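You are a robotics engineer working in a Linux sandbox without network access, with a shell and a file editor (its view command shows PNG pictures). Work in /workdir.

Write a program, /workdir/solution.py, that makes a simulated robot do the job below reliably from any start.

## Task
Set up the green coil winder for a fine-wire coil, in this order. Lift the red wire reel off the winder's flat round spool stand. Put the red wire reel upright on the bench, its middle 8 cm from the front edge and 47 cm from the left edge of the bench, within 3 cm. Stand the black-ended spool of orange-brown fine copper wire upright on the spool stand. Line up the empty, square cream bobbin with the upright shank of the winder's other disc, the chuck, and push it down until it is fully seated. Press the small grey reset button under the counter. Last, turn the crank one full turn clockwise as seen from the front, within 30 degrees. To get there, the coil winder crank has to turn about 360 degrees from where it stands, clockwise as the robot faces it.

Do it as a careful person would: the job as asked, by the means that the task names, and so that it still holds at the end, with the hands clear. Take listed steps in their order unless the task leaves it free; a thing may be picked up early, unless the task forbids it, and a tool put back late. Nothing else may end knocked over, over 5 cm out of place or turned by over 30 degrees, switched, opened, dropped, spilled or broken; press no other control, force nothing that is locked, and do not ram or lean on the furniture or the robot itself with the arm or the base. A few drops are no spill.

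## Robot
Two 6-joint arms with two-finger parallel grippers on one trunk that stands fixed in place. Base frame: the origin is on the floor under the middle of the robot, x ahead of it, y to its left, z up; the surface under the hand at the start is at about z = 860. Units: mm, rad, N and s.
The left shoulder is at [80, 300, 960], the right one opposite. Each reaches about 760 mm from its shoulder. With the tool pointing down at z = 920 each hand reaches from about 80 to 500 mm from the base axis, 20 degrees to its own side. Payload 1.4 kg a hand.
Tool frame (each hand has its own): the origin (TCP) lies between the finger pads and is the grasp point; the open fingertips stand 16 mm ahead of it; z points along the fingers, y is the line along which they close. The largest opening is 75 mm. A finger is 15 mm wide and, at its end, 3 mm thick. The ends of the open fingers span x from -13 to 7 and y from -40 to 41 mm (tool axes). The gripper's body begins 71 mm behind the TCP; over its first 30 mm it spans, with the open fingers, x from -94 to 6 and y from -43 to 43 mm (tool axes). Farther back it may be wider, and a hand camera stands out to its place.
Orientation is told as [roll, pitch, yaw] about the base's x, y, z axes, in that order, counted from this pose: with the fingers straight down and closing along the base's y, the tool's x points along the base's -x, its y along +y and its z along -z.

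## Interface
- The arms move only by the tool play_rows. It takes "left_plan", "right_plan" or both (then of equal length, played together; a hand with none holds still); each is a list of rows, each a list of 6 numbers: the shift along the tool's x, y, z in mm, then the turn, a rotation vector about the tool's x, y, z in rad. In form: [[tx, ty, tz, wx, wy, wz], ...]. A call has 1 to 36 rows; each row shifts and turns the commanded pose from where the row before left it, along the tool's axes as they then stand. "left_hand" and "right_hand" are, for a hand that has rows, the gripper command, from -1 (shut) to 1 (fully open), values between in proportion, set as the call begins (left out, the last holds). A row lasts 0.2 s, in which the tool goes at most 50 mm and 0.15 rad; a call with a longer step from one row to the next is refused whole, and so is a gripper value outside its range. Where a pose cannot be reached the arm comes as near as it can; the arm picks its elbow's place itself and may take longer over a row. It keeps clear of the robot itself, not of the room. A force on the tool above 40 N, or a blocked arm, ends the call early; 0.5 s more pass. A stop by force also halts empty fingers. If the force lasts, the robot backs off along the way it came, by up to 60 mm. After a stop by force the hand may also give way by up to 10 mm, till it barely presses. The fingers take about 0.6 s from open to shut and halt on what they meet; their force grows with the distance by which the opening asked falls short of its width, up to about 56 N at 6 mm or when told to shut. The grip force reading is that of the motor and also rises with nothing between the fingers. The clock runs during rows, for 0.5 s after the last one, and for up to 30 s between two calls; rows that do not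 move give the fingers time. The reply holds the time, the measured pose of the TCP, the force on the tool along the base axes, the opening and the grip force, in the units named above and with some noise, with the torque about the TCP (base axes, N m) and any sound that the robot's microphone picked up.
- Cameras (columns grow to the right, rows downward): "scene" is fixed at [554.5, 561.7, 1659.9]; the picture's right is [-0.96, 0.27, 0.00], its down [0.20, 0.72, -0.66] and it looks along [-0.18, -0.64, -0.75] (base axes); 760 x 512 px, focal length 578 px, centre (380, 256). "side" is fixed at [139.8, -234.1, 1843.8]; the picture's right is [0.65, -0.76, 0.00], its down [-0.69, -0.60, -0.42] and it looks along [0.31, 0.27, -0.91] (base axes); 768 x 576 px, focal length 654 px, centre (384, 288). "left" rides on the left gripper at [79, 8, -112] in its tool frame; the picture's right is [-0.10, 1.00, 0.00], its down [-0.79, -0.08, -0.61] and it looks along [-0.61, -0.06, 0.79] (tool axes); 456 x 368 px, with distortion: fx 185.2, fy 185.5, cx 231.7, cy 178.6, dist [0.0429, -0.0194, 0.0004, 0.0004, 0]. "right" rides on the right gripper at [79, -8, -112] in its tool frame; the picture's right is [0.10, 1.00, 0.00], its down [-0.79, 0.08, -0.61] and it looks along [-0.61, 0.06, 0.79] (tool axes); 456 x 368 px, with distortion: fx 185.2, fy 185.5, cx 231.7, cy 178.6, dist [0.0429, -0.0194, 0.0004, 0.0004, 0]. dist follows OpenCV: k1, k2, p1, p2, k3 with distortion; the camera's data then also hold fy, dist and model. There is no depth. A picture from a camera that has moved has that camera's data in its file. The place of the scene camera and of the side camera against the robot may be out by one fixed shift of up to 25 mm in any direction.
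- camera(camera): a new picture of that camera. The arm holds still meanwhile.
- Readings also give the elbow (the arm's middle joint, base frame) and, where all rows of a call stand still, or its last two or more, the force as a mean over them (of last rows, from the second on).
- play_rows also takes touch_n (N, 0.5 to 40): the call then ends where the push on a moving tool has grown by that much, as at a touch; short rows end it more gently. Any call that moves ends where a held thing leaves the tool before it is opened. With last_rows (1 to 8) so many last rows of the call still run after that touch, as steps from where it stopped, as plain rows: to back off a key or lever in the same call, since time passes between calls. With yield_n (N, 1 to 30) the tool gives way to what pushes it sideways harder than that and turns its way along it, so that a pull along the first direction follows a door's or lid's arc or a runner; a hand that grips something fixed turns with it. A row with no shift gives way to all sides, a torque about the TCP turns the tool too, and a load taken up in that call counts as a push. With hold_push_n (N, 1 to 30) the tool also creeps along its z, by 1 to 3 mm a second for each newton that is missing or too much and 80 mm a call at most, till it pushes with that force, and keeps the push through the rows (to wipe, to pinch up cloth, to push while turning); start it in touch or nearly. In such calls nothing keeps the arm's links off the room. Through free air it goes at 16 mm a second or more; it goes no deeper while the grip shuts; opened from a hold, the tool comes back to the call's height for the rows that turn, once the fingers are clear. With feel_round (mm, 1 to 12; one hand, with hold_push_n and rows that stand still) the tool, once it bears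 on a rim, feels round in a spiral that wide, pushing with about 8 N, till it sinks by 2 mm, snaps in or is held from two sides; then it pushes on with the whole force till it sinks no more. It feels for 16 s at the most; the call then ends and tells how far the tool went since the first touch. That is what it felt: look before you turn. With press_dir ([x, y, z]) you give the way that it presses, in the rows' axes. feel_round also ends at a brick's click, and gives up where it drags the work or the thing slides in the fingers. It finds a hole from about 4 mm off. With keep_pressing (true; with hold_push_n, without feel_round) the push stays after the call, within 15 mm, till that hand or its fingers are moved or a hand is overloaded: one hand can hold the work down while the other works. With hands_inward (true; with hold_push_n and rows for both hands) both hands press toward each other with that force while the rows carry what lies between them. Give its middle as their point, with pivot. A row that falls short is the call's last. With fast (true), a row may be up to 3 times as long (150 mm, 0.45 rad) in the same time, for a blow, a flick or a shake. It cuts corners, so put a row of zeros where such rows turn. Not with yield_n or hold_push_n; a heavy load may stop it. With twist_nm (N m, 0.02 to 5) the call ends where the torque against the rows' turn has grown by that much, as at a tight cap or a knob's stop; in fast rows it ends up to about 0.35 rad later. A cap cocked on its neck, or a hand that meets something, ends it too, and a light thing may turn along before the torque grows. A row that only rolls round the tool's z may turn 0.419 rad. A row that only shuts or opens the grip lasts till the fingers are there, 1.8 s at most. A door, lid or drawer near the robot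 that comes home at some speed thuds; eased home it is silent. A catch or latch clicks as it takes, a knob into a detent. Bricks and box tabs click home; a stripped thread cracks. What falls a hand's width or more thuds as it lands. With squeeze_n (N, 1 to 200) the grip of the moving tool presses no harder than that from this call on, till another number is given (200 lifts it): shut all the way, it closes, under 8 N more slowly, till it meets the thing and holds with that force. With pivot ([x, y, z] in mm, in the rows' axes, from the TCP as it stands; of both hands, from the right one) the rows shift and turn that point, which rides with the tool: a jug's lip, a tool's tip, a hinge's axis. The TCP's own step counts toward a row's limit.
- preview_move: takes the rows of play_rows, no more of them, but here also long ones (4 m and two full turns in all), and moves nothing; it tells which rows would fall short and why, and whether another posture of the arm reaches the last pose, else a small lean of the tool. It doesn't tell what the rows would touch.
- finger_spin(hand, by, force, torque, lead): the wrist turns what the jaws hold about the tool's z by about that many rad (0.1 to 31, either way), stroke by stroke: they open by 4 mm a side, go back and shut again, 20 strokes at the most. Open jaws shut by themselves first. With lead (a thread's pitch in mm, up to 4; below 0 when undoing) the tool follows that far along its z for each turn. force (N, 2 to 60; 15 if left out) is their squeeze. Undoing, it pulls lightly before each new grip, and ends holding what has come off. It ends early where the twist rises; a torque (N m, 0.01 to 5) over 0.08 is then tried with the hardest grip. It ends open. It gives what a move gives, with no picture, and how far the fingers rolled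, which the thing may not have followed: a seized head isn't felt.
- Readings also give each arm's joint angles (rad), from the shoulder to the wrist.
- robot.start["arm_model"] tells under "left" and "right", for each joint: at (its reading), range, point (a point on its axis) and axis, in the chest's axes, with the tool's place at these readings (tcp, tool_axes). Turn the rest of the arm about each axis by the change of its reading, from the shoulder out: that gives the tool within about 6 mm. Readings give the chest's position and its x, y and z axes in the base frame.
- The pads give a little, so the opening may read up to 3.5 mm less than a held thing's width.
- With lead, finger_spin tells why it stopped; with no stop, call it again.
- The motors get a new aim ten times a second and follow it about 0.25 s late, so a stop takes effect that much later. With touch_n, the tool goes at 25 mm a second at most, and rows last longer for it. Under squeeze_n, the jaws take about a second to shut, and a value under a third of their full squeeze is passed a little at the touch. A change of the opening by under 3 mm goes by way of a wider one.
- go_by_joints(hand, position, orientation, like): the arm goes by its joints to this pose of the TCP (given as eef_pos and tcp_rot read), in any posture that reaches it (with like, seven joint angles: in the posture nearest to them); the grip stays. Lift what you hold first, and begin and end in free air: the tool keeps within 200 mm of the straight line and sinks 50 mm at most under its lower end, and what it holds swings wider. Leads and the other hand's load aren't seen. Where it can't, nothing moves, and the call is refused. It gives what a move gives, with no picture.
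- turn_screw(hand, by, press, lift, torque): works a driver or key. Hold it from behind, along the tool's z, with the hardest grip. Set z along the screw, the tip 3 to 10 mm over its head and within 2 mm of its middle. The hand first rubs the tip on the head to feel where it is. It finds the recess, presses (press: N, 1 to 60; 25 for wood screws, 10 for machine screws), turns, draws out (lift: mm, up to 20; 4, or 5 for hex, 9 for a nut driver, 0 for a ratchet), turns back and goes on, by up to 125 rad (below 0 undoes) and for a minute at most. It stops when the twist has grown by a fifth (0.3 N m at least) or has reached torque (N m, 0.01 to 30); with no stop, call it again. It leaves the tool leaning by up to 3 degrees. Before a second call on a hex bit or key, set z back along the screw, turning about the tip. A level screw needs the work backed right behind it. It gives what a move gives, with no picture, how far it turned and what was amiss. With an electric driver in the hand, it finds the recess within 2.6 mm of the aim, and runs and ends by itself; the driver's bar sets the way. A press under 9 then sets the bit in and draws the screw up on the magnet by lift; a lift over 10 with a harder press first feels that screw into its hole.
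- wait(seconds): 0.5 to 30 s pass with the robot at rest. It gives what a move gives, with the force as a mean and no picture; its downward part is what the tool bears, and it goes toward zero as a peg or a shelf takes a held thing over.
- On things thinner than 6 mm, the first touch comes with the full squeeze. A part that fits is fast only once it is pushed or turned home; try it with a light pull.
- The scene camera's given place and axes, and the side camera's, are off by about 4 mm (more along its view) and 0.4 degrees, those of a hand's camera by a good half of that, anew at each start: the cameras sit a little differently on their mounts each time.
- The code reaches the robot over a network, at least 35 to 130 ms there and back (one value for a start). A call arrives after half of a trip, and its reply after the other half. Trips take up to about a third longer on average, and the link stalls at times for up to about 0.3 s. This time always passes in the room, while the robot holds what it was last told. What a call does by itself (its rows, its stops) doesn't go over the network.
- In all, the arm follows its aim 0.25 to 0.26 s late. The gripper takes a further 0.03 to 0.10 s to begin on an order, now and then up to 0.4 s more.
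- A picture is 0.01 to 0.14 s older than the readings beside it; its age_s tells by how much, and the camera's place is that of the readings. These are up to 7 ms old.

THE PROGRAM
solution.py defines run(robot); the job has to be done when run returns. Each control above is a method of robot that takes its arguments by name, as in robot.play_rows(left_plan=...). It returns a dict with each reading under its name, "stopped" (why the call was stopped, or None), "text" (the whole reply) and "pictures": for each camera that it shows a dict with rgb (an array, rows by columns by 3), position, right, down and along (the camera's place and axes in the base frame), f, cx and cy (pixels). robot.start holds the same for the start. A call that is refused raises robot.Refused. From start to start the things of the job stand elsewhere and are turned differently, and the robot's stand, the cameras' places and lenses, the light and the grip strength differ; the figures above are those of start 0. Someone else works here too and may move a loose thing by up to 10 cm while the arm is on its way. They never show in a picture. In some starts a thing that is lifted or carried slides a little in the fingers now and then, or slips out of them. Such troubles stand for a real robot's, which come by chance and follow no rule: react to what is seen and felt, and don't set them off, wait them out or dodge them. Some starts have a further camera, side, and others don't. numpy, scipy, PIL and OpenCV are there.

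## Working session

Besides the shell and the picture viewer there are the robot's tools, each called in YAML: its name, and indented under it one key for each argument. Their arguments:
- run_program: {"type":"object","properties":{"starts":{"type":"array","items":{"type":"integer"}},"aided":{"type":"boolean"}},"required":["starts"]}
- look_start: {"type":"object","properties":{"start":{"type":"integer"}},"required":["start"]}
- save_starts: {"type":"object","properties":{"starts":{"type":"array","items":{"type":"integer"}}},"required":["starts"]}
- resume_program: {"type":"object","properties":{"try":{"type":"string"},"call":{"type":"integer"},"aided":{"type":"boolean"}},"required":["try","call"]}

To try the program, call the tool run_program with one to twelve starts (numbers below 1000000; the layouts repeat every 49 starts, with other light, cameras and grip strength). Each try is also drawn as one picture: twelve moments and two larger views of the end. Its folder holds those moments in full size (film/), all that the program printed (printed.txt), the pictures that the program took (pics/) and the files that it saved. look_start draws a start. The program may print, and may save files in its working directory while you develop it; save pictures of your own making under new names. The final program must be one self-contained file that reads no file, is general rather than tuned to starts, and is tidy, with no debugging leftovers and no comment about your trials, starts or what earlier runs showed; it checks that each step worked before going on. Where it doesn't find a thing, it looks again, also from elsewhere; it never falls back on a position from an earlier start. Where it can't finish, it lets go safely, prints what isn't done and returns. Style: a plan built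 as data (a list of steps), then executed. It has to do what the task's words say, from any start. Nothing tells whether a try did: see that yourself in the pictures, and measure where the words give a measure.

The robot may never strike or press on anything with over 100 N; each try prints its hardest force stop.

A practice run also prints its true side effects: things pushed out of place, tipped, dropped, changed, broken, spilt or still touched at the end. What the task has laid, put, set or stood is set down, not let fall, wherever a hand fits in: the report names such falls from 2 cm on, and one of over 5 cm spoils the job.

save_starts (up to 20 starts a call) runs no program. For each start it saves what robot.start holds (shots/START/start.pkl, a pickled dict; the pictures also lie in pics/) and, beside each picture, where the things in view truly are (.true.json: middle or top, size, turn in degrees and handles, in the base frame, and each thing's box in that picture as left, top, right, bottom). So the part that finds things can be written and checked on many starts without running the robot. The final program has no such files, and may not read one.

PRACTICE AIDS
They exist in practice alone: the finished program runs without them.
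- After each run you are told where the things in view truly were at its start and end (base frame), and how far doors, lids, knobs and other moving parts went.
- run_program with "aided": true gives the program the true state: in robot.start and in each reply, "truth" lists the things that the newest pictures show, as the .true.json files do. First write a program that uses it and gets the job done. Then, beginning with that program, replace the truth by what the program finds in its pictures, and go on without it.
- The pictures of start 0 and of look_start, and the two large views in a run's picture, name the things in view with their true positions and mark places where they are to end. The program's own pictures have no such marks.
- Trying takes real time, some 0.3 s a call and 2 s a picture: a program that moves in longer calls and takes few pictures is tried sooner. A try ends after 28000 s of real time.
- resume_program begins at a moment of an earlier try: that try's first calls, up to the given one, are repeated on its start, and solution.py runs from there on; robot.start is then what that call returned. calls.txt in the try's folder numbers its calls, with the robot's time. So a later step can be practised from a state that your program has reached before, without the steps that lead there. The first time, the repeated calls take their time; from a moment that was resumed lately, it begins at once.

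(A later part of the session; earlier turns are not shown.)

View /workdir/v/ends_038.png

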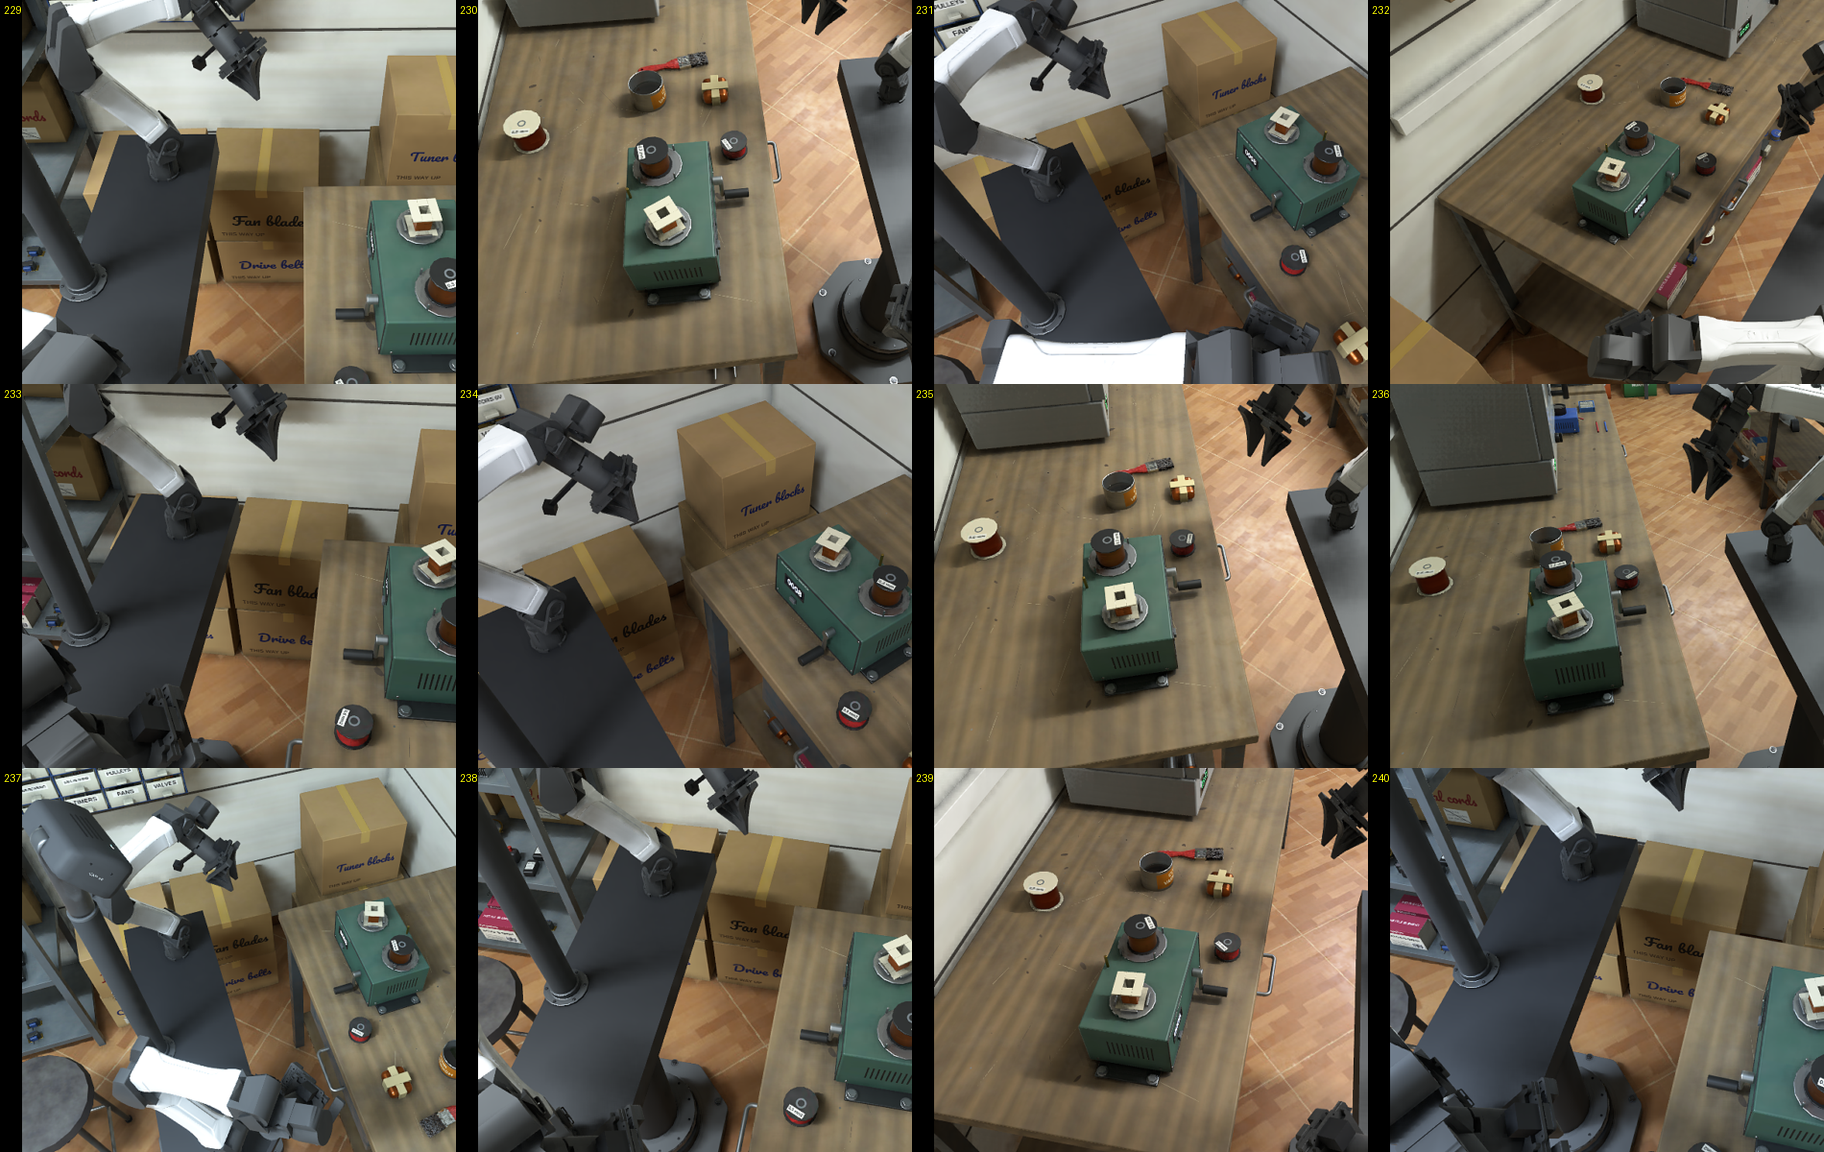

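View /workdir/runs/038_start233/film.png

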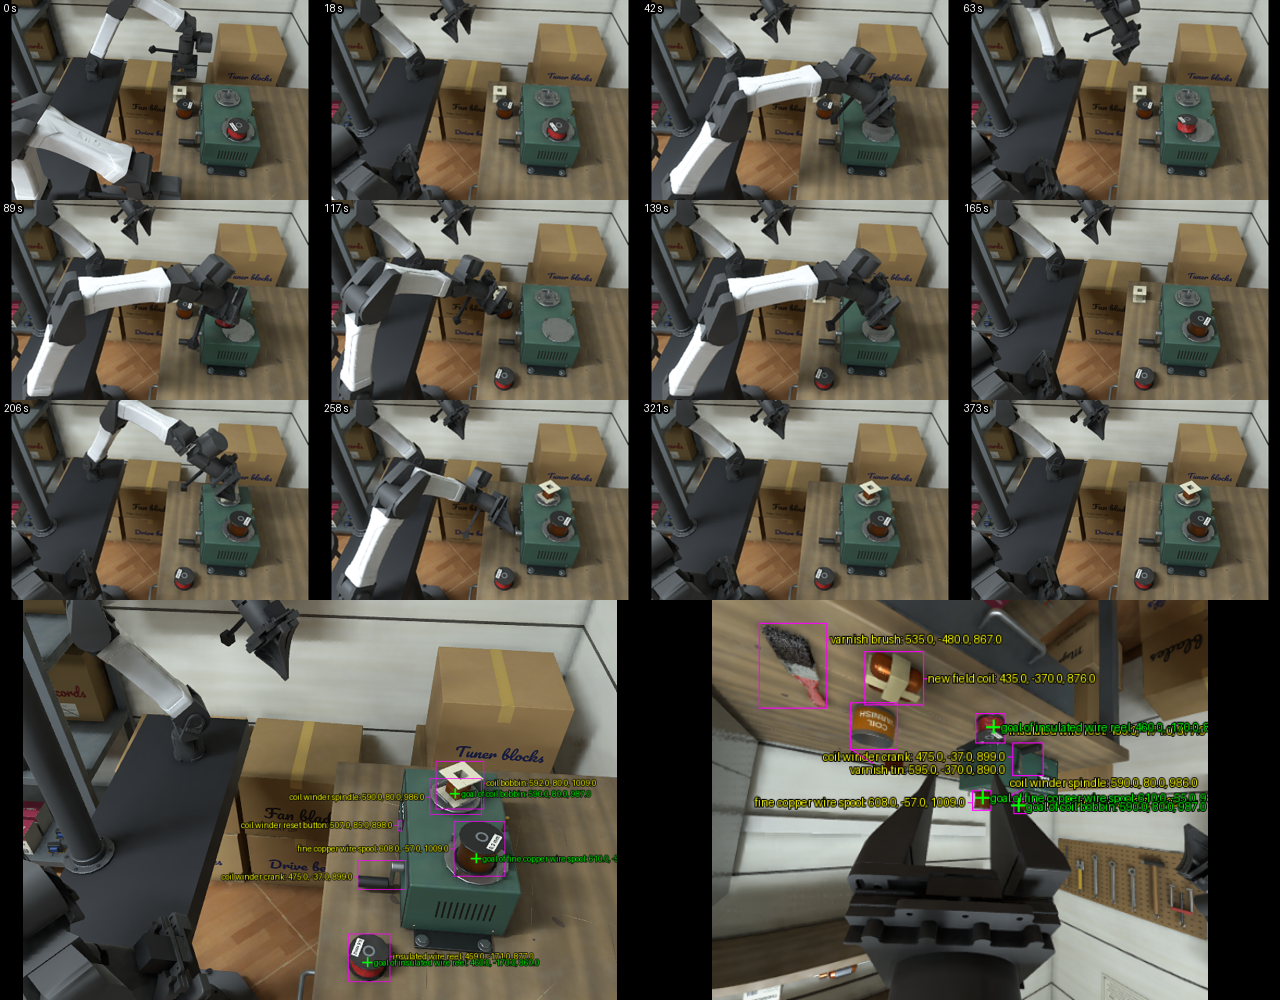

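```bash
cd /workdir && grep -n -B8 -A25 go_by runs/038_start233/calls.txt | tr '\n' ';'; ls runs/038_start233/pics; cat hooks.py
```

```text
20-20 33.7 s camera;21-21 35.5 s play_rows;22-22 37.0 s play_rows;23-23 38.6 s play_rows;24-24 40.8 s play_rows;25-25 42.0 s play_rows;26-26 42.1 s camera;27-27 46.3 s play_rows;28:28 47.2 s go_by_joints;29-29 48.2 s play_rows;30-30 49.2 s play_rows;31-31 52.4 s play_rows;32-32 56.9 s play_rows;33-33 57.0 s camera;34-34 58.8 s camera;35-35 59.2 s camera;36-36 63.3 s play_rows;37-37 63.4 s camera;38-38 68.4 s play_rows;39-39 71.4 s play_rows;40-40 76.6 s play_rows;41-41 76.7 s camera;42-42 78.9 s play_rows;43-43 80.7 s play_rows;44-44 80.8 s camera;45-45 83.0 s play_rows;46-46 84.0 s play_rows;47-47 85.5 s play_rows;48-48 87.0 s play_rows;49-49 89.0 s play_rows;50-50 90.0 s play_rows;51-51 90.1 s camera;52-52 95.4 s play_rows;53-53 95.5 s camera;000_left.json
000_left.png
000_right.json
000_right.png
000_scene.json
000_scene.png
000_side.json
000_side.png
006_scene.json
006_scene.png
007_side.json
007_side.png
008_scene.json
008_scene.png
009_left.json
009_left.png
010_right.json
010_right.png
014_right.json
014_right.png
017_right.json
017_right.png
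020_right.json
020_right.png
024_right.json
024_right.png
032_right.json
032_right.png
041_scene.json
041_scene.png
042_left.json
042_left.png
043_right.json
043_right.png
046_left.json
046_left.png
052_right.json
052_right.png
055_right.json
055_right.png
064_right.json
064_right.png
067_right.json
067_right.png
071_right.json
071_right.png
075_right.json
075_right.png
080_right.json
080_right.png
084_right.json
084_right.png
091_right.json
091_right.png
098_right.json
098_right.png
101_right.json
101_right.png
105_right.json
105_right.png
108_right.json
108_right.png
111_right.json
111_right.png
116_right.json
116_right.png
119_scene.json
119_scene.png
120_left.json
120_left.png
121_right.json
121_right.png
124_left.json
124_left.png
126_left.json
126_left.png
131_left.json
131_left.png
136_left.json
136_left.png
139_left.json
139_left.png
141_left.json
141_left.png
144_left.json
144_left.png
147_left.json
147_left.png
152_left.json
152_left.png
156_left.json
156_left.png
158_left.json
158_left.png
168_right.json
168_right.png
171_right.json
171_right.png
173_right.json
173_right.png
179_right.json
179_right.png
186_right.json
186_right.png
195_right.json
195_right.png
200_right.json
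200_right.png
208_right.json
208_right.png
211_scene.json
211_scene.png
212_left.json
212_left.png
213_right.json
213_right.png
215_left.json
215_left.png
218_left.json
218_left.png
220_left.json
220_left.png
223_right.json
223_right.png
227_left.json
227_left.png
import pickle,time,warnings
warnings.simplefilter('ignore')
np.set_printoptions(precision=1,suppress=True,linewidth=200)
LOGF=open('log.txt','w')
def log(*a): print(*a,file=LOGF,flush=True)
class Spy:
    def __init__(s,r): s.r=r;s.start=r.start;s.Refused=r.Refused;s.last=r.start;s.pics=0;s.truth=None;s.cmd={h:Pose(r.start[h+'_eef_pos'],Rotation.from_euler('xyz',r.start[h+'_tcp_rot']).as_matrix()@DOWN) for h in('left','right')}
    def __getattr__(s,n):
        def f(**k):
            x=getattr(s.r,n)(**k)
            for h in s.cmd:
                for row in k.get(h+'_plan',[]): s.cmd[h]=s.cmd[h]@Pose(row[:3],turn(row[3:]))
            if n!='camera':
                s.last=x
                for key in x:
                    if 'sound' in key or 'reach' in key or 'heard' in key: log('NOTE',key,x[key])
            else: s.pics+=1;s.truth=x.get('truth')
            return x
        return f
NAMES={REEL:'insulated wire reel',SPOOL:'fine copper wire spool',BOBBIN:'coil bobbin'}
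G={}
def aim_of(P):
    h,b,t=Rotation.from_matrix(P.R@DOWN).as_euler('ZXY',degrees=True);return np.r_[P.p,h,-t,b]
def lean(P): return np.degrees(np.arccos(np.clip(P.R[2,2],-1,1)))
def fmt(P): return np.array2string(aim_of(P),precision=1)
def tfmt(P): return f'{P.p} yaw {P.yaw:.1f} lean {lean(P):.1f}'
def wrap(cls,name,before=None,after=None):
    f=getattr(cls,name) if cls else globals()[name]
    def g(*a,**k):
        if before: before(*a,**k)
        r=f(*a,**k)
        if after: after(r,*a,**k)
        return r
    if cls: setattr(cls,name,g)
    else: globals()[name]=g
def state(a):
    l=G['robot'].last;h=a.hand
    return f"t{l['time_s']} F{np.array(l[h+'_ft_force'])} w{a.width} g{l[h+'_grip_force']}"
def _fol(r,a,path,*x,**k):
    g=path[-1].gap(a.pose);log(f"  {a.hand[0]} go {len(path.p)} to {fmt(path[-1])} miss {g[:3]} {np.degrees(g[3:])} {state(a)}", G['robot'].last.get('sound','') )
wrap(Arm,'follow',after=_fol)
wrap(Arm,'open_to',after=lambda r,a,w,**k:log(f'  {a.hand[0]} open_to {w:.0f} {state(a)}'))
def _lb(a,*x): G['before']=a.pose;G['n']=G.get('n',0)
def _la(v,a,*x):
    g=G['before'].gap(a.pose);log(f"  {a.hand[0]} look#{G['robot'].pics} aligned {v.aligned} fix {g[:3]} {np.degrees(g[3:])} doubt {a.doubt(a.pose):.1f}")
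wrap(Arm,'look',_lb,_la)
def true_of(thing):
    for t in G['robot'].truth or []:
        if t['name']==NAMES[thing]: return f"TRUE mid {np.array(t['centre'])-G['O']} yaw {t['yaw']} tilt {t.get('tilt')}"
    return ''
wrap(None,'locate',after=lambda r,*a,**k:G.__setitem__('fit',r))
wrap(None,'likeness',after=lambda r,*a,**k:G.__setitem__('like',r))
VIEWS=[]
def tru(name):
    for t in G['robot'].truth or []:
        if t['name']==name: return t
def pack(v): return (v.rgb.astype(np.uint8),v.free>0,v.pose.p,v.pose.R,v.focal,v.centre,v.lens)
def keep(kind,v,**k): VIEWS.append(dict(kind=kind,view=pack(v),pic=G['robot'].pics,O=G.get('O'),truth=G['robot'].truth,places=[(t.name,p.p,p.R) for t,p in G['cell'].room.places.items()],**k))
wrap(Cell,'__init__',after=lambda r,c,*a:G.__setitem__('cell',c))
wrap(Cell,'track',before=lambda c,v,th,pl,sl,*x:(G.__setitem__('like',0),keep('track',v,name=th.name,p=pl.p,R=pl.R,slack=sl,held=bool(c.room.holder(th)))))
wrap(Cell,'track',after=lambda r,c,v,th,pl,*a:log(f"    track {th.name} sup {G['fit'].support:.2f} n {G['fit'].count} like {G['like']:.2f}",r and f"{tfmt(r)} moved {r.p-pl.p}",true_of(th)))
wrap(Cell,'seek',after=lambda r,c,*a,**k:[log('seek',th.name,tfmt(p),true_of(th)) for th,p in r.items()])
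wrap(None,'recognise',after=lambda r,v,th,*a:r[0]>.2 and log(f"    search#{G['robot'].pics} {th.name} {r[0]:.2f} {tfmt(r[1])}"))
wrap(None,'bench_edge',after=lambda r,vs,ax,*a:(log('EDGE',r,len(vs)),ax and r and [keep('survey',v) for v in vs]))
wrap(None,'turned_to',before=lambda v,sh,pl,an,*a:keep('crank' if sh is CRANK else 'chuck',v[-1],angles=an),after=lambda r,v,sh,*a:log('    crank' if sh is CRANK else '    CHUCK',r and round(r,1),'TRUE',(tru('coil winder crank') or {}).get('now')))
wrap(None,'choose_leg',after=lambda l,room,th,goal:log(f'LEG {th.name} {l.arm.hand} cost {l.cost:.1f} hand {fmt(l.grip.pose.inv)} grasp {fmt(l.grasp(room.things()[th]))} leave {fmt(Pose(l.goal.pose.p,l.leave)@l.grip.pose.inv)} to {tfmt(l.goal.pose)}'))
wrap(None,'carry_out',before=lambda c,s:log('STEP',s.what))
wrap(Trouble,'__init__',before=lambda t,m:log('TROUBLE',m))
def begin(robot):
    robot=G['robot']=Spy(robot)
    for t in robot.start.get('truth',[]):
        if t['name']=='winder chuck': G['O']=np.array(t['top'])-[0,0,127]
    return robot
_run=run
def run(robot):
    t0=time.process_time()
    try: _run(begin(robot))
    finally: pickle.dump(VIEWS,open('views.pkl','wb'));log('CPU',time.process_time()-t0)
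wrap(None,'choose_stroke',after=lambda r,*a:log(f'STROKE {r[0][0]:.0f}-{r[0][-1]:.0f} bank {r[1][0]:.0f}'))
wrap(Arm,'regain',after=lambda r,a:log('REGAIN',a.reading.gap(a.command)[:3]))
def _dump(room,th,goal):
    pickle.dump(dict(arms=[(a.calibration.mean,a.calibration.covariance,a.calibration.angles,a.base.p,a.base.R,a.fingers.p,a.reading.p,a.reading.R) for a in room.arms],places=[(t.name,p.p,p.R) for t,p in room.places.items()],start={k:v for k,v in G['robot'].start.items() if k!='truth'}),open(f'leg_{th.name[:4]}.pkl','wb'))
wrap(None,'choose_leg',before=lambda room,th,goal:th in room.places and _dump(room,th,goal))
```

run_program:
  starts: [241,242,243,244,245,246,247,248,249,250,251,252]

```text
start 241: the program ran to its end; ended at 275 s after 146 calls; force stops 0; side effects: none; picture: runs/039_start241/film.png
truly, at the start (base frame, mm): insulated wire reel middle [637.0, -53.0, 1001.0], turned -136.0 degrees; fine copper wire spool middle [411.0, 75.0, 885.0], turned -116.0 degrees; winder spool stand top [610.0, -55.0, 984.0], turned -90.0 degrees; coil bobbin middle [418.0, 256.0, 882.0], turned -27.0 degrees; winder chuck top [590.0, 80.0, 987.0], turned -90.0 degrees; coil winder reset button middle [507.0, 85.0, 898.0], slid to -0.0 (shut 0.0, open 3.0); coil winder crank middle [475.0, -40.0, 899.0], turned to -0.0 degrees (shut 0.0, open 360.0); new field coil middle [453.0, -370.0, 876.0], turned -90.0 degrees; varnish brush middle [553.0, -480.0, 867.0], turned -170.0 degrees; varnish tin middle [613.0, -370.0, 890.0], turned -90.0 degrees; winding bench left drawer middle [584.0, -200.0, 743.0], slid to 0.0 (shut 0.0, open 386.0); coil winder spindle middle [590.0, 80.0, 986.0], turned to 0.0 degrees (shut 0.0, open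 360.0)
truly, at the end (base frame, mm): insulated wire reel middle [459.0, -169.0, 877.0], turned 178.0 degrees; fine copper wire spool middle [611.0, -56.0, 1009.0], turned -116.0 degrees; winder spool stand top [610.0, -55.0, 984.0], turned -90.0 degrees; coil bobbin middle [591.0, 79.0, 1009.0], turned 20.0 degrees; winder chuck top [590.0, 80.0, 987.0], turned -70.0 degrees; coil winder reset button middle [507.0, 85.0, 898.0], slid to -0.0 (shut 0.0, open 3.0); coil winder crank middle [475.0, -38.0, 899.0], turned to 362.4 degrees (shut 0.0, open 360.0); new field coil middle [453.0, -370.0, 876.0], turned -90.0 degrees; varnish brush middle [553.0, -480.0, 867.0], turned -170.0 degrees; varnish tin middle [613.0, -370.0, 890.0], turned -90.0 degrees; coil winder spindle middle [590.0, 80.0, 986.0], turned to 2899.5 degrees (shut 0.0, open 360.0)
truly, parts that move: coil winder reset button slides from 0 (shut) to 3 (open) mm: -0 at the start, -0 to 3 on the way, -0 at the end; coil winder crank turns from 0 (shut) to 360 (open) degrees: -0 at the start, -0.2 to 362.4 on the way, 362.4 at the end; winding bench left drawer slides from 0 (shut) to 386 (open) mm: 0 at the start, 0 to 0 on the way, 0 at the end; coil winder spindle turns from 0 (shut) to 360 (open) degrees: 0 at the start, -1.2 to 2899.5 on the way, 2899.5 at the end
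The winder is set up.

start 242: the program ran to its end; ended at 268 s after 143 calls; force stops 0; side effects: none; picture: runs/039_start242/film.png
truly, at the start (base frame, mm): insulated wire reel middle [628.0, -102.0, 1001.0], turned -81.0 degrees; fine copper wire spool middle [435.0, 165.0, 885.0], turned -59.0 degrees; winder spool stand top [610.0, -105.0, 984.0], turned -90.0 degrees; coil bobbin middle [704.0, 160.0, 882.0], turned -37.0 degrees; winder chuck top [590.0, 30.0, 987.0], turned -90.0 degrees; coil winder reset button middle [507.0, 35.0, 898.0], slid to -0.0 (shut 0.0, open 3.0); coil winder crank middle [475.0, -90.0, 899.0], turned to -0.0 degrees (shut 0.0, open 360.0); new field coil middle [536.0, -420.0, 876.0], turned -90.0 degrees; winding bench left drawer middle [584.0, -250.0, 743.0], slid to 0.0 (shut 0.0, open 386.0); varnish tin middle [696.0, -420.0, 890.0], turned -90.0 degrees; varnish brush middle [636.0, -530.0, 867.0], turned -170.0 degrees; coil winder spindle middle [590.0, 30.0, 986.0], turned to 0.0 degrees (shut 0.0, open 360.0)
truly, at the end (base frame, mm): insulated wire reel middle [456.0, -218.0, 877.0], turned -119.0 degrees; winding bench top [710.0, -750.0, 860.0], turned -90.0 degrees; fine copper wire spool middle [609.0, -105.0, 1009.0], turned -74.0 degrees; winder spool stand top [610.0, -105.0, 984.0], turned -90.0 degrees; coil bobbin middle [592.0, 29.0, 1009.0], turned 8.0 degrees; winder chuck top [590.0, 30.0, 987.0], turned -83.0 degrees; coil winder reset button middle [507.0, 35.0, 898.0], slid to -0.0 (shut 0.0, open 3.0); coil winder crank middle [475.0, -89.0, 899.0], turned to 360.9 degrees (shut 0.0, open 360.0); new field coil middle [536.0, -420.0, 876.0], turned -90.0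 degrees
truly, parts that move: coil winder reset button slides from 0 (shut) to 3 (open) mm: -0 at the start, -0 to 3 on the way, -0 at the end; coil winder crank turns from 0 (shut) to 360 (open) degrees: -0 at the start, -0.3 to 360.9 on the way, 360.9 at the end; winding bench left drawer slides from 0 (shut) to 386 (open) mm: 0 at the start, 0 to 0 on the way, 0 at the end; coil winder spindle turns from 0 (shut) to 360 (open) degrees: 0 at the start, -2.7 to 2886.9 on the way, 2886.9 at the end
The winder is set up.

start 243: the program ran to its end; ended at 283 s after 145 calls; force stops 0; side effects: none; picture: runs/039_start243/film.png
truly, at the start (base frame, mm): insulated wire reel middle [607.0, -65.0, 1001.0], turned 16.0 degrees; fine copper wire spool middle [445.0, 257.0, 885.0], turned -160.0 degrees; winder spool stand top [610.0, -55.0, 984.0], turned -90.0 degrees; coil bobbin middle [704.0, 209.0, 882.0], turned 10.0 degrees; winder chuck top [590.0, 80.0, 987.0], turned -90.0 degrees; coil winder reset button middle [507.0, 85.0, 898.0], slid to -0.0 (shut 0.0, open 3.0); coil winder crank middle [475.0, -40.0, 899.0], turned to -0.0 degrees (shut 0.0, open 360.0); new field coil middle [523.0, -370.0, 876.0], turned -90.0 degrees; winding bench left drawer middle [584.0, -200.0, 743.0], slid to 0.0 (shut 0.0, open 386.0); varnish brush middle [623.0, -480.0, 867.0], turned -170.0 degrees; varnish tin middle [683.0, -370.0, 890.0], turned -90.0 degrees; coil winder spindle middle [590.0, 80.0, 986.0], turned to 0.0 degrees (shut 0.0, open 360.0)
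truly, at the end (base frame, mm): insulated wire reel middle [455.0, -170.0, 877.0], turned 23.0 degrees; fine copper wire spool middle [610.0, -56.0, 1009.0], turned 178.0 degrees; winder spool stand top [610.0, -55.0, 984.0], turned -90.0 degrees; coil bobbin middle [588.0, 81.0, 1009.0], turned 18.0 degrees; winder chuck top [590.0, 80.0, 987.0], turned -73.0 degrees; coil winder reset button middle [507.0, 85.0, 898.0], slid to -0.0 (shut 0.0, open 3.0); coil winder crank middle [475.0, -39.0, 899.0], turned to 362.2 degrees (shut 0.0, open 360.0); new field coil middle [523.0, -370.0, 876.0], turned -90.0 degrees; coil winder spindle middle [590.0, 80.0, 986.0], turned to 2897.3 degrees (shut 0.0, open 360.0); varnish brush middle [623.0, -480.0, 867.0], turned -170.0 degrees; varnish tin middle [683.0, -370.0, 890.0], turned -90.0 degrees
truly, parts that move: coil winder reset button slides from 0 (shut) to 3 (open) mm: -0 at the start, -0 to 3 on the way, -0 at the end; coil winder crank turns from 0 (shut) to 360 (open) degrees: -0 at the start, -0 to 362.2 on the way, 362.2 at the end; winding bench left drawer slides from 0 (shut) to 386 (open) mm: 0 at the start, 0 to 0 on the way, 0 at the end; coil winder spindle turns from 0 (shut) to 360 (open) degrees: 0 at the start, 0 to 2897.3 on the way, 2897.3 at the end
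The winder is set up.

start 244: the program ran to its end; ended at 212 s after 150 calls; force stops 0; side effects: spool is still touched; picture: runs/039_start244/film.png
truly, at the start (base frame, mm): insulated wire reel middle [598.0, -56.0, 1001.0], turned 44.0 degrees; fine copper wire spool middle [426.0, 230.0, 885.0], turned -154.0 degrees; winder spool stand top [610.0, -55.0, 984.0], turned -90.0 degrees; coil bobbin middle [593.0, 238.0, 882.0], turned -3.0 degrees; winder chuck top [590.0, 80.0, 987.0], turned -90.0 degrees; coil winder reset button middle [507.0, 85.0, 898.0], slid to -0.0 (shut 0.0, open 3.0); coil winder crank middle [475.0, -40.0, 899.0], turned to -0.0 degrees (shut 0.0, open 360.0); new field coil middle [490.0, -331.0, 876.0], turned -90.0 degrees; varnish brush middle [590.0, -441.0, 867.0], turned -170.0 degrees; varnish tin middle [650.0, -331.0, 890.0], turned -90.0 degrees; winding bench left drawer middle [584.0, -200.0, 743.0], slid to 0.0 (shut 0.0, open 386.0); coil winder spindle middle [590.0, 80.0, 986.0], turned to 0.0 degrees (shut 0.0, open 360.0)
truly, at the end (base frame, mm): insulated wire reel middle [234.0, -48.0, 924.0], turned 67.0 degrees; winding bench top [710.0, -700.0, 860.0], turned -90.0 degrees; fine copper wire spool middle [426.0, 230.0, 885.0], turned -154.0 degrees; winder spool stand top [610.0, -55.0, 984.0], turned -90.0 degrees; coil bobbin middle [593.0, 238.0, 882.0], turned -3.0 degrees; winder chuck top [590.0, 80.0, 987.0], turned -90.0 degrees; coil winder reset button middle [507.0, 85.0, 898.0], slid to -0.0 (shut 0.0, open 3.0); coil winder crank middle [475.0, -40.0, 899.0], turned to -0.0 degrees (shut 0.0, open 360.0); coil winder spindle middle [590.0, 80.0, 986.0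], turned to 0.0 degrees (shut 0.0, open 360.0); new field coil middle [490.0, -331.0, 876.0], turned -90.0 degrees; winding bench left drawer middle [584.0, -200.0, 743.0], slid to 0.0 (shut 0.0, open 386.0)
truly, parts that move: coil winder reset button slides from 0 (shut) to 3 (open) mm: -0 at the start, -0 to -0 on the way, -0 at the end; coil winder crank turns from 0 (shut) to 360 (open) degrees: -0 at the start, -0 to -0 on the way, -0 at the end; winding bench left drawer slides from 0 (shut) to 386 (open) mm: 0 at the start, 0 to 0 on the way, 0 at the end; coil winder spindle turns from 0 (shut) to 360 (open) degrees: 0 at the start, 0 to 0 on the way, 0 at the end
Trouble: the right arm was stopped: out of reach.
Trouble: the right arm was stopped: out of reach.
Trouble: the right arm was stopped: out of reach.
Trouble: the right arm was stopped: out of reach.
Trouble: the right arm was stopped: out of reach.
Trouble: the right arm was stopped: out of reach.
Trouble: the right arm was stopped: out of reach.
Trouble: the right arm was stopped: out of reach.
Trouble: the right arm was stopped: out of reach.
Trouble: the right arm was stopped: out of reach.
Trouble: the right arm was stopped: out of reach.
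Trouble: the right arm was stopped: out of reach.
Trouble: the right arm was stopped: out of reach.
Not done: put the red wire reel on the bench; stand the fine wire spool on the spool stand; seat the bobbin on the chuck; press the reset button; turn the crank one full turn clockwise; take the hands clear and see that all still holds.

start 245: the program ran to its end; ended at 271 s after 148 calls; force stops 0; side effects: none; picture: runs/039_start245/film.png
truly, at the start (base frame, mm): insulated wire reel middle [579.0, -107.0, 1001.0], turned 52.0 degrees; fine copper wire spool middle [438.0, 88.0, 885.0], turned 95.0 degrees; winder spool stand top [610.0, -105.0, 984.0], turned -90.0 degrees; coil bobbin middle [586.0, 211.0, 882.0], turned -95.0 degrees; winder chuck top [590.0, 30.0, 987.0], turned -90.0 degrees; coil winder reset button middle [507.0, 35.0, 898.0], slid to -0.0 (shut 0.0, open 3.0); coil winder crank middle [475.0, -90.0, 899.0], turned to -0.0 degrees (shut 0.0, open 360.0); new field coil middle [532.0, -420.0, 876.0], turned -90.0 degrees; winding bench left drawer middle [584.0, -250.0, 743.0], slid to 0.0 (shut 0.0, open 386.0); varnish tin middle [692.0, -420.0, 890.0], turned -90.0 degrees; varnish brush middle [632.0, -530.0, 867.0], turned -170.0 degrees; coil winder spindle middle [590.0, 30.0, 986.0], turned to 0.0 degrees (shut 0.0, open 360.0)
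truly, at the end (base frame, mm): insulated wire reel middle [454.0, -220.0, 877.0], turned 14.0 degrees; fine copper wire spool middle [608.0, -106.0, 1009.0], turned 80.0 degrees; winder spool stand top [610.0, -105.0, 984.0], turned -90.0 degrees; coil bobbin middle [591.0, 31.0, 1009.0], turned -29.0 degrees; winder chuck top [590.0, 30.0, 987.0], turned -29.0 degrees; coil winder reset button middle [507.0, 35.0, 898.0], slid to -0.0 (shut 0.0, open 3.0); coil winder crank middle [475.0, -85.0, 900.0], turned to 367.6 degrees (shut 0.0, open 360.0); new field coil middle [532.0, -420.0, 876.0], turned -90.0 degrees; winding bench left drawer middle [584.0, -250.0, 743.0], slid to 0.0 (shut 0.0, open 386.0); varnish brush middle [632.0, -530.0, 867.0], turned -170.0 degrees
truly, parts that move: coil winder reset button slides from 0 (shut) to 3 (open) mm: -0 at the start, -0 to 3 on the way, -0 at the end; coil winder crank turns from 0 (shut) to 360 (open) degrees: -0 at the start, -0 to 367.6 on the way, 367.6 at the end; winding bench left drawer slides from 0 (shut) to 386 (open) mm: 0 at the start, 0 to 0 on the way, 0 at the end; coil winder spindle turns from 0 (shut) to 360 (open) degrees: 0 at the start, 0 to 2941.1 on the way, 2941.1 at the end
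The winder is set up.

start 246: the program ran to its end; ended at 266 s after 149 calls; force stops 0; side effects: none; picture: runs/039_start246/film.png
truly, at the start (base frame, mm): insulated wire reel middle [602.0, -47.0, 1001.0], turned -108.0 degrees; fine copper wire spool middle [438.0, 62.0, 885.0], turned 153.0 degrees; winder spool stand top [610.0, -55.0, 984.0], turned -90.0 degrees; coil bobbin middle [652.0, 213.0, 882.0], turned 87.0 degrees; winder chuck top [590.0, 80.0, 987.0], turned -90.0 degrees; coil winder reset button middle [507.0, 85.0, 898.0], slid to -0.0 (shut 0.0, open 3.0); coil winder crank middle [475.0, -40.0, 899.0], turned to -0.0 degrees (shut 0.0, open 360.0); new field coil middle [457.0, -370.0, 876.0], turned -90.0 degrees; varnish tin middle [617.0, -370.0, 890.0], turned -90.0 degrees; varnish brush middle [557.0, -480.0, 867.0], turned -170.0 degrees; winding bench left drawer middle [584.0, -200.0, 743.0], slid to 0.0 (shut 0.0, open 386.0); coil winder spindle middle [590.0, 80.0, 986.0], turned to 0.0 degrees (shut 0.0, open 360.0)
truly, at the end (base frame, mm): insulated wire reel middle [459.0, -166.0, 877.0], turned -100.0 degrees; fine copper wire spool middle [607.0, -57.0, 1009.0], turned 153.0 degrees; winder spool stand top [610.0, -55.0, 984.0], turned -90.0 degrees; coil bobbin middle [592.0, 79.0, 1009.0], turned 117.0 degrees; winder chuck top [590.0, 80.0, 987.0], turned -62.0 degrees; coil winder reset button middle [507.0, 85.0, 898.0], slid to -0.0 (shut 0.0, open 3.0); coil winder crank middle [475.0, -38.0, 899.0], turned to 363.5 degrees (shut 0.0, open 360.0); new field coil middle [457.0, -370.0, 876.0], turned -90.0 degrees; varnish brush middle [557.0, -480.0, 867.0], turned -170.0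 degrees; varnish tin middle [617.0, -370.0, 890.0], turned -90.0 degrees; coil winder spindle middle [590.0, 80.0, 986.0], turned to 2907.7 degrees (shut 0.0, open 360.0)
truly, parts that move: coil winder reset button slides from 0 (shut) to 3 (open) mm: -0 at the start, -0 to 3 on the way, -0 at the end; coil winder crank turns from 0 (shut) to 360 (open) degrees: -0 at the start, -0.2 to 363.5 on the way, 363.5 at the end; winding bench left drawer slides from 0 (shut) to 386 (open) mm: 0 at the start, 0 to 0 on the way, 0 at the end; coil winder spindle turns from 0 (shut) to 360 (open) degrees: 0 at the start, -1.2 to 2907.7 on the way, 2907.7 at the end
The winder is set up.

start 247: the program ran to its end; ended at 288 s after 153 calls; force stops 0; side effects: none; picture: runs/039_start247/film.png
truly, at the start (base frame, mm): insulated wire reel middle [594.0, -61.0, 1001.0], turned -90.0 degrees; fine copper wire spool middle [432.0, 162.0, 885.0], turned 62.0 degrees; winder spool stand top [610.0, -55.0, 984.0], turned -90.0 degrees; coil bobbin middle [607.0, 250.0, 882.0], turned 72.0 degrees; winder chuck top [590.0, 80.0, 987.0], turned -90.0 degrees; coil winder reset button middle [507.0, 85.0, 898.0], slid to -0.0 (shut 0.0, open 3.0); coil winder crank middle [475.0, -40.0, 899.0], turned to -0.0 degrees (shut 0.0, open 360.0); new field coil middle [455.0, -370.0, 876.0], turned -90.0 degrees; varnish brush middle [555.0, -480.0, 867.0], turned -170.0 degrees; coil winder spindle middle [590.0, 80.0, 986.0], turned to 0.0 degrees (shut 0.0, open 360.0); varnish tin middle [615.0, -370.0, 890.0], turned -90.0 degrees; winding bench left drawer middle [584.0, -200.0, 743.0], slid to 0.0 (shut 0.0, open 386.0)
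truly, at the end (base frame, mm): insulated wire reel middle [461.0, -169.0, 877.0], turned -82.0 degrees; fine copper wire spool middle [609.0, -56.0, 1009.0], turned 54.0 degrees; winder spool stand top [610.0, -55.0, 984.0], turned -90.0 degrees; coil bobbin middle [590.0, 79.0, 1009.0], turned 104.0 degrees; winder chuck top [590.0, 80.0, 987.0], turned -74.0 degrees; coil winder reset button middle [507.0, 85.0, 898.0], slid to -0.0 (shut 0.0, open 3.0); coil winder crank middle [475.0, -39.0, 899.0], turned to 362.0 degrees (shut 0.0, open 360.0); new field coil middle [455.0, -370.0, 876.0], turned -90.0 degrees; varnish brush middle [555.0, -480.0, 867.0], turned -170.0 degrees; varnish tin middle [615.0, -370.0, 890.0], turned -90.0 degrees; coil winder spindle middle [590.0, 80.0, 986.0], turned to 2895.7 degrees (shut 0.0, open 360.0)
truly, parts that move: coil winder reset button slides from 0 (shut) to 3 (open) mm: -0 at the start, -0 to 3 on the way, -0 at the end; coil winder crank turns from 0 (shut) to 360 (open) degrees: -0 at the start, -0 to 362 on the way, 362 at the end; coil winder spindle turns from 0 (shut) to 360 (open) degrees: 0 at the start, -0.3 to 2895.7 on the way, 2895.7 at the end; winding bench left drawer slides from 0 (shut) to 386 (open) mm: 0 at the start, 0 to 0 on the way, 0 at the end
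The winder is set up.

start 248: the program ran to its end; ended at 296 s after 173 calls; force stops 0; side effects: none; picture: runs/039_start248/film.png
truly, at the start (base frame, mm): insulated wire reel middle [715.0, 296.0, 1001.0], turned -60.0 degrees; winding bench top [860.0, -350.0, 860.0], turned -90.0 degrees; fine copper wire spool middle [598.0, 501.0, 885.0], turned 108.0 degrees; winder spool stand top [760.0, 295.0, 984.0], turned -90.0 degrees; coil bobbin middle [682.0, 560.0, 882.0], turned 2.0 degrees; winder chuck top [740.0, 430.0, 987.0], turned -90.0 degrees; coil winder reset button middle [657.0, 435.0, 898.0], slid to -0.0 (shut 0.0, open 3.0); coil winder crank middle [625.0, 310.0, 899.0], turned to -0.0 degrees (shut 0.0, open 360.0); varnish brush middle [686.0, -130.0, 867.0], turned -170.0 degrees; new field coil middle [586.0, -20.0, 876.0], turned -90.0 degrees; coil winder spindle middle [740.0, 430.0, 986.0], turned to 0.0 degrees (shut 0.0, open 360.0); winding bench left drawer middle [734.0, 150.0, 743.0], slid to 0.0 (shut 0.0, open 386.0); varnish tin middle [746.0, -20.0, 890.0], turned -90.0 degrees
truly, at the end (base frame, mm): insulated wire reel middle [604.0, 180.0, 877.0], turned -46.0 degrees; fine copper wire spool middle [757.0, 298.0, 1009.0], turned 101.0 degrees; winder spool stand top [760.0, 295.0, 984.0], turned -90.0 degrees; coil bobbin middle [742.0, 430.0, 1009.0], turned 13.0 degrees; winder chuck top [740.0, 430.0, 987.0], turned -76.0 degrees; coil winder reset button middle [657.0, 435.0, 898.0], slid to -0.0 (shut 0.0, open 3.0); coil winder crank middle [625.0, 311.0, 899.0], turned to 361.7 degrees (shut 0.0, open 360.0)
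truly, parts that move: coil winder reset button slides from 0 (shut) to 3 (open) mm: -0 at the start, -0 to 3 on the way, -0 at the end; coil winder crank turns from 0 (shut) to 360 (open) degrees: -0 at the start, -0 to 361.7 on the way, 361.7 at the end; coil winder spindle turns from 0 (shut) to 360 (open) degrees: 0 at the start, -0.3 to 2893.8 on the way, 2893.8 at the end; winding bench left drawer slides from 0 (shut) to 386 (open) mm: 0 at the start, 0 to 0 on the way, 0 at the end
The winder is set up.

start 249: the program ran to its end; ended at 268 s after 147 calls; force stops 0; side effects: none; picture: runs/039_start249/film.png
truly, at the start (base frame, mm): insulated wire reel middle [607.0, -44.0, 1001.0], turned -76.0 degrees; fine copper wire spool middle [446.0, 185.0, 885.0], turned -71.0 degrees; winder spool stand top [610.0, -55.0, 984.0], turned -90.0 degrees; coil bobbin middle [543.0, 281.0, 882.0], turned 91.0 degrees; winder chuck top [590.0, 80.0, 987.0], turned -90.0 degrees; coil winder reset button middle [507.0, 85.0, 898.0], slid to -0.0 (shut 0.0, open 3.0); coil winder crank middle [475.0, -40.0, 899.0], turned to -0.0 degrees (shut 0.0, open 360.0); new field coil middle [521.0, -370.0, 876.0], turned -90.0 degrees; winding bench left drawer middle [584.0, -200.0, 743.0], slid to 0.0 (shut 0.0, open 386.0); varnish brush middle [621.0, -480.0, 867.0], turned -170.0 degrees; varnish tin middle [681.0, -370.0, 890.0], turned -90.0 degrees; coil winder spindle middle [590.0, 80.0, 986.0], turned to 0.0 degrees (shut 0.0, open 360.0)
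truly, at the end (base frame, mm): insulated wire reel middle [461.0, -168.0, 877.0], turned -76.0 degrees; fine copper wire spool middle [609.0, -56.0, 1009.0], turned -78.0 degrees; winder spool stand top [610.0, -55.0, 984.0], turned -90.0 degrees; coil bobbin middle [592.0, 79.0, 1009.0], turned 132.0 degrees; winder chuck top [590.0, 80.0, 987.0], turned -48.0 degrees; coil winder reset button middle [507.0, 85.0, 898.0], slid to -0.0 (shut 0.0, open 3.0); coil winder crank middle [475.0, -37.0, 900.0], turned to 365.3 degrees (shut 0.0, open 360.0); new field coil middle [521.0, -370.0, 876.0], turned -90.0 degrees; coil winder spindle middle [590.0, 80.0, 986.0], turned to 2922.1 degrees (shut 0.0, open 360.0); varnish brush middle [621.0, -480.0, 867.0], turned -170.0 degrees; varnish tin middle [681.0, -370.0, 890.0], turned -90.0 degrees
truly, parts that move: coil winder reset button slides from 0 (shut) to 3 (open) mm: -0 at the start, -0 to 3 on the way, -0 at the end; coil winder crank turns from 0 (shut) to 360 (open) degrees: -0 at the start, -0.1 to 365.3 on the way, 365.3 at the end; winding bench left drawer slides from 0 (shut) to 386 (open) mm: 0 at the start, 0 to 0 on the way, 0 at the end; coil winder spindle turns from 0 (shut) to 360 (open) degrees: 0 at the start, -0.8 to 2922.1 on the way, 2922.1 at the end
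The winder is set up.

start 250: the program ran to its end; ended at 250 s after 146 calls; force stops 0; side effects: none; picture: runs/039_start250/film.png
truly, at the start (base frame, mm): insulated wire reel middle [613.0, -11.0, 1001.0], turned -76.0 degrees; fine copper wire spool middle [455.0, 145.0, 885.0], turned -89.0 degrees; winder spool stand top [610.0, -5.0, 984.0], turned -90.0 degrees; coil bobbin middle [517.0, 298.0, 882.0], turned 158.0 degrees; winder chuck top [590.0, 130.0, 987.0], turned -90.0 degrees; coil winder reset button middle [507.0, 135.0, 898.0], slid to -0.0 (shut 0.0, open 3.0); coil winder crank middle [475.0, 10.0, 899.0], turned to -0.0 degrees (shut 0.0, open 360.0); new field coil middle [442.0, -320.0, 876.0], turned -90.0 degrees; coil winder spindle middle [590.0, 130.0, 986.0], turned to 0.0 degrees (shut 0.0, open 360.0); varnish tin middle [602.0, -320.0, 890.0], turned -90.0 degrees; winding bench left drawer middle [584.0, -150.0, 743.0], slid to 0.0 (shut 0.0, open 386.0)
truly, at the end (base frame, mm): insulated wire reel middle [454.0, -121.0, 877.0], turned -91.0 degrees; fine copper wire spool middle [608.0, -5.0, 1009.0], turned -96.0 degrees; winder spool stand top [610.0, -5.0, 984.0], turned -90.0 degrees; coil bobbin middle [592.0, 129.0, 1009.0], turned -173.0 degrees; winder chuck top [590.0, 130.0, 987.0], turned -84.0 degrees; coil winder reset button middle [507.0, 135.0, 898.0], slid to -0.0 (shut 0.0, open 3.0); coil winder crank middle [475.0, 10.0, 899.0], turned to 360.7 degrees (shut 0.0, open 360.0); new field coil middle [442.0, -320.0, 876.0], turned -90.0 degrees; varnish brush middle [542.0, -430.0, 867.0], turned -170.0 degrees; varnish tin middle [602.0, -320.0, 890.0], turned -90.0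 degrees; coil winder spindle middle [590.0, 130.0, 986.0], turned to 2885.7 degrees (shut 0.0, open 360.0)
truly, parts that move: coil winder reset button slides from 0 (shut) to 3 (open) mm: -0 at the start, -0 to 2.5 on the way, -0 at the end; coil winder crank turns from 0 (shut) to 360 (open) degrees: -0 at the start, -0.2 to 360.7 on the way, 360.7 at the end; coil winder spindle turns from 0 (shut) to 360 (open) degrees: 0 at the start, -2 to 2885.7 on the way, 2885.7 at the end; winding bench left drawer slides from 0 (shut) to 386 (open) mm: 0 at the start, 0 to 0 on the way, 0 at the end
The winder is set up.

start 251: the program ran to its end; ended at 283 s after 146 calls; force stops 0; side effects: none; picture: runs/039_start251/film.png
truly, at the start (base frame, mm): insulated wire reel middle [615.0, -73.0, 1001.0], turned -27.0 degrees; fine copper wire spool middle [430.0, 92.0, 885.0], turned 97.0 degrees; winder spool stand top [610.0, -55.0, 984.0], turned -90.0 degrees; coil bobbin middle [639.0, 233.0, 882.0], turned 178.0 degrees; winder chuck top [590.0, 80.0, 987.0], turned -90.0 degrees; coil winder reset button middle [507.0, 85.0, 898.0], slid to -0.0 (shut 0.0, open 3.0); coil winder crank middle [475.0, -40.0, 899.0], turned to -0.0 degrees (shut 0.0, open 360.0); new field coil middle [454.0, -370.0, 876.0], turned -90.0 degrees; varnish brush middle [554.0, -480.0, 867.0], turned -170.0 degrees; coil winder spindle middle [590.0, 80.0, 986.0], turned to 0.0 degrees (shut 0.0, open 360.0); varnish tin middle [614.0, -370.0, 890.0], turned -90.0 degrees; winding bench left drawer middle [584.0, -200.0, 743.0], slid to 0.0 (shut 0.0, open 386.0)
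truly, at the end (base frame, mm): insulated wire reel middle [459.0, -168.0, 877.0], turned -27.0 degrees; winding bench top [710.0, -700.0, 860.0], turned -90.0 degrees; fine copper wire spool middle [611.0, -54.0, 1009.0], turned 89.0 degrees; winder spool stand top [610.0, -55.0, 984.0], turned -90.0 degrees; coil bobbin middle [592.0, 79.0, 1009.0], turned -144.0 degrees; winder chuck top [590.0, 80.0, 987.0], turned -55.0 degrees; coil winder reset button middle [507.0, 85.0, 898.0], slid to -0.0 (shut 0.0, open 3.0); coil winder crank middle [475.0, -37.0, 899.0], turned to 364.3 degrees (shut 0.0, open 360.0); new field coil middle [454.0, -370.0, 876.0], turned -90.0 degrees; varnish brush middle [554.0, -480.0, 867.0], turned -170.0 degrees; varnish tin middle [614.0, -370.0, 890.0], turned -90.0 degrees; coil winder spindle middle [590.0, 80.0, 986.0], turned to 2914.7 degrees (shut 0.0, open 360.0)
truly, parts that move: coil winder reset button slides from 0 (shut) to 3 (open) mm: -0 at the start, -0 to 3 on the way, -0 at the end; coil winder crank turns from 0 (shut) to 360 (open) degrees: -0 at the start, -0.2 to 364.3 on the way, 364.3 at the end; coil winder spindle turns from 0 (shut) to 360 (open) degrees: 0 at the start, -1.4 to 2914.7 on the way, 2914.7 at the end; winding bench left drawer slides from 0 (shut) to 386 (open) mm: 0 at the start, 0 to 0 on the way, 0 at the end
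The winder is set up.

start 252: the program ran to its end; ended at 304 s after 170 calls; force stops 0; side effects: none; picture: runs/039_start252/film.png
truly, at the start (base frame, mm): insulated wire reel middle [599.0, -64.0, 1001.0], turned -72.0 degrees; fine copper wire spool middle [446.0, 55.0, 885.0], turned -61.0 degrees; winder spool stand top [610.0, -55.0, 984.0], turned -90.0 degrees; coil bobbin middle [508.0, 236.0, 882.0], turned 32.0 degrees; winder chuck top [590.0, 80.0, 987.0], turned -90.0 degrees; coil winder reset button middle [507.0, 85.0, 898.0], slid to -0.0 (shut 0.0, open 3.0); coil winder crank middle [475.0, -40.0, 899.0], turned to -0.0 degrees (shut 0.0, open 360.0); new field coil middle [442.0, -370.0, 876.0], turned -90.0 degrees; varnish brush middle [542.0, -480.0, 867.0], turned -170.0 degrees; varnish tin middle [602.0, -370.0, 890.0], turned -90.0 degrees; coil winder spindle middle [590.0, 80.0, 986.0], turned to 0.0 degrees (shut 0.0, open 360.0); winding bench left drawer middle [584.0, -200.0, 743.0], slid to 0.0 (shut 0.0, open 386.0)
truly, at the end (base frame, mm): insulated wire reel middle [458.0, -171.0, 877.0], turned -20.0 degrees; winding bench top [710.0, -700.0, 860.0], turned -90.0 degrees; fine copper wire spool middle [611.0, -55.0, 1009.0], turned -69.0 degrees; winder spool stand top [610.0, -55.0, 984.0], turned -90.0 degrees; coil bobbin middle [591.0, 79.0, 1009.0], turned 27.0 degrees; winder chuck top [590.0, 80.0, 987.0], turned -64.0 degrees; coil winder reset button middle [507.0, 85.0, 898.0], slid to -0.0 (shut 0.0, open 3.0); coil winder crank middle [475.0, -38.0, 899.0], turned to 363.3 degrees (shut 0.0, open 360.0); new field coil middle [442.0, -370.0, 876.0], turned -90.0 degrees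; varnish brush middle [542.0, -480.0, 867.0], turned -170.0 degrees; varnish tin middle [602.0, -370.0, 890.0], turned -90.0 degrees; coil winder spindle middle [590.0, 80.0, 986.0], turned to 2906.3 degrees (shut 0.0, open 360.0)
truly, parts that move: coil winder reset button slides from 0 (shut) to 3 (open) mm: -0 at the start, -0 to 3 on the way, -0 at the end; coil winder crank turns from 0 (shut) to 360 (open) degrees: -0 at the start, -0 to 363.3 on the way, 363.3 at the end; coil winder spindle turns from 0 (shut) to 360 (open) degrees: 0 at the start, 0 to 2906.3 on the way, 2906.3 at the end; winding bench left drawer slides from 0 (shut) to 386 (open) mm: 0 at the start, 0 to 0 on the way, 0 at the end
The winder is set up.
```

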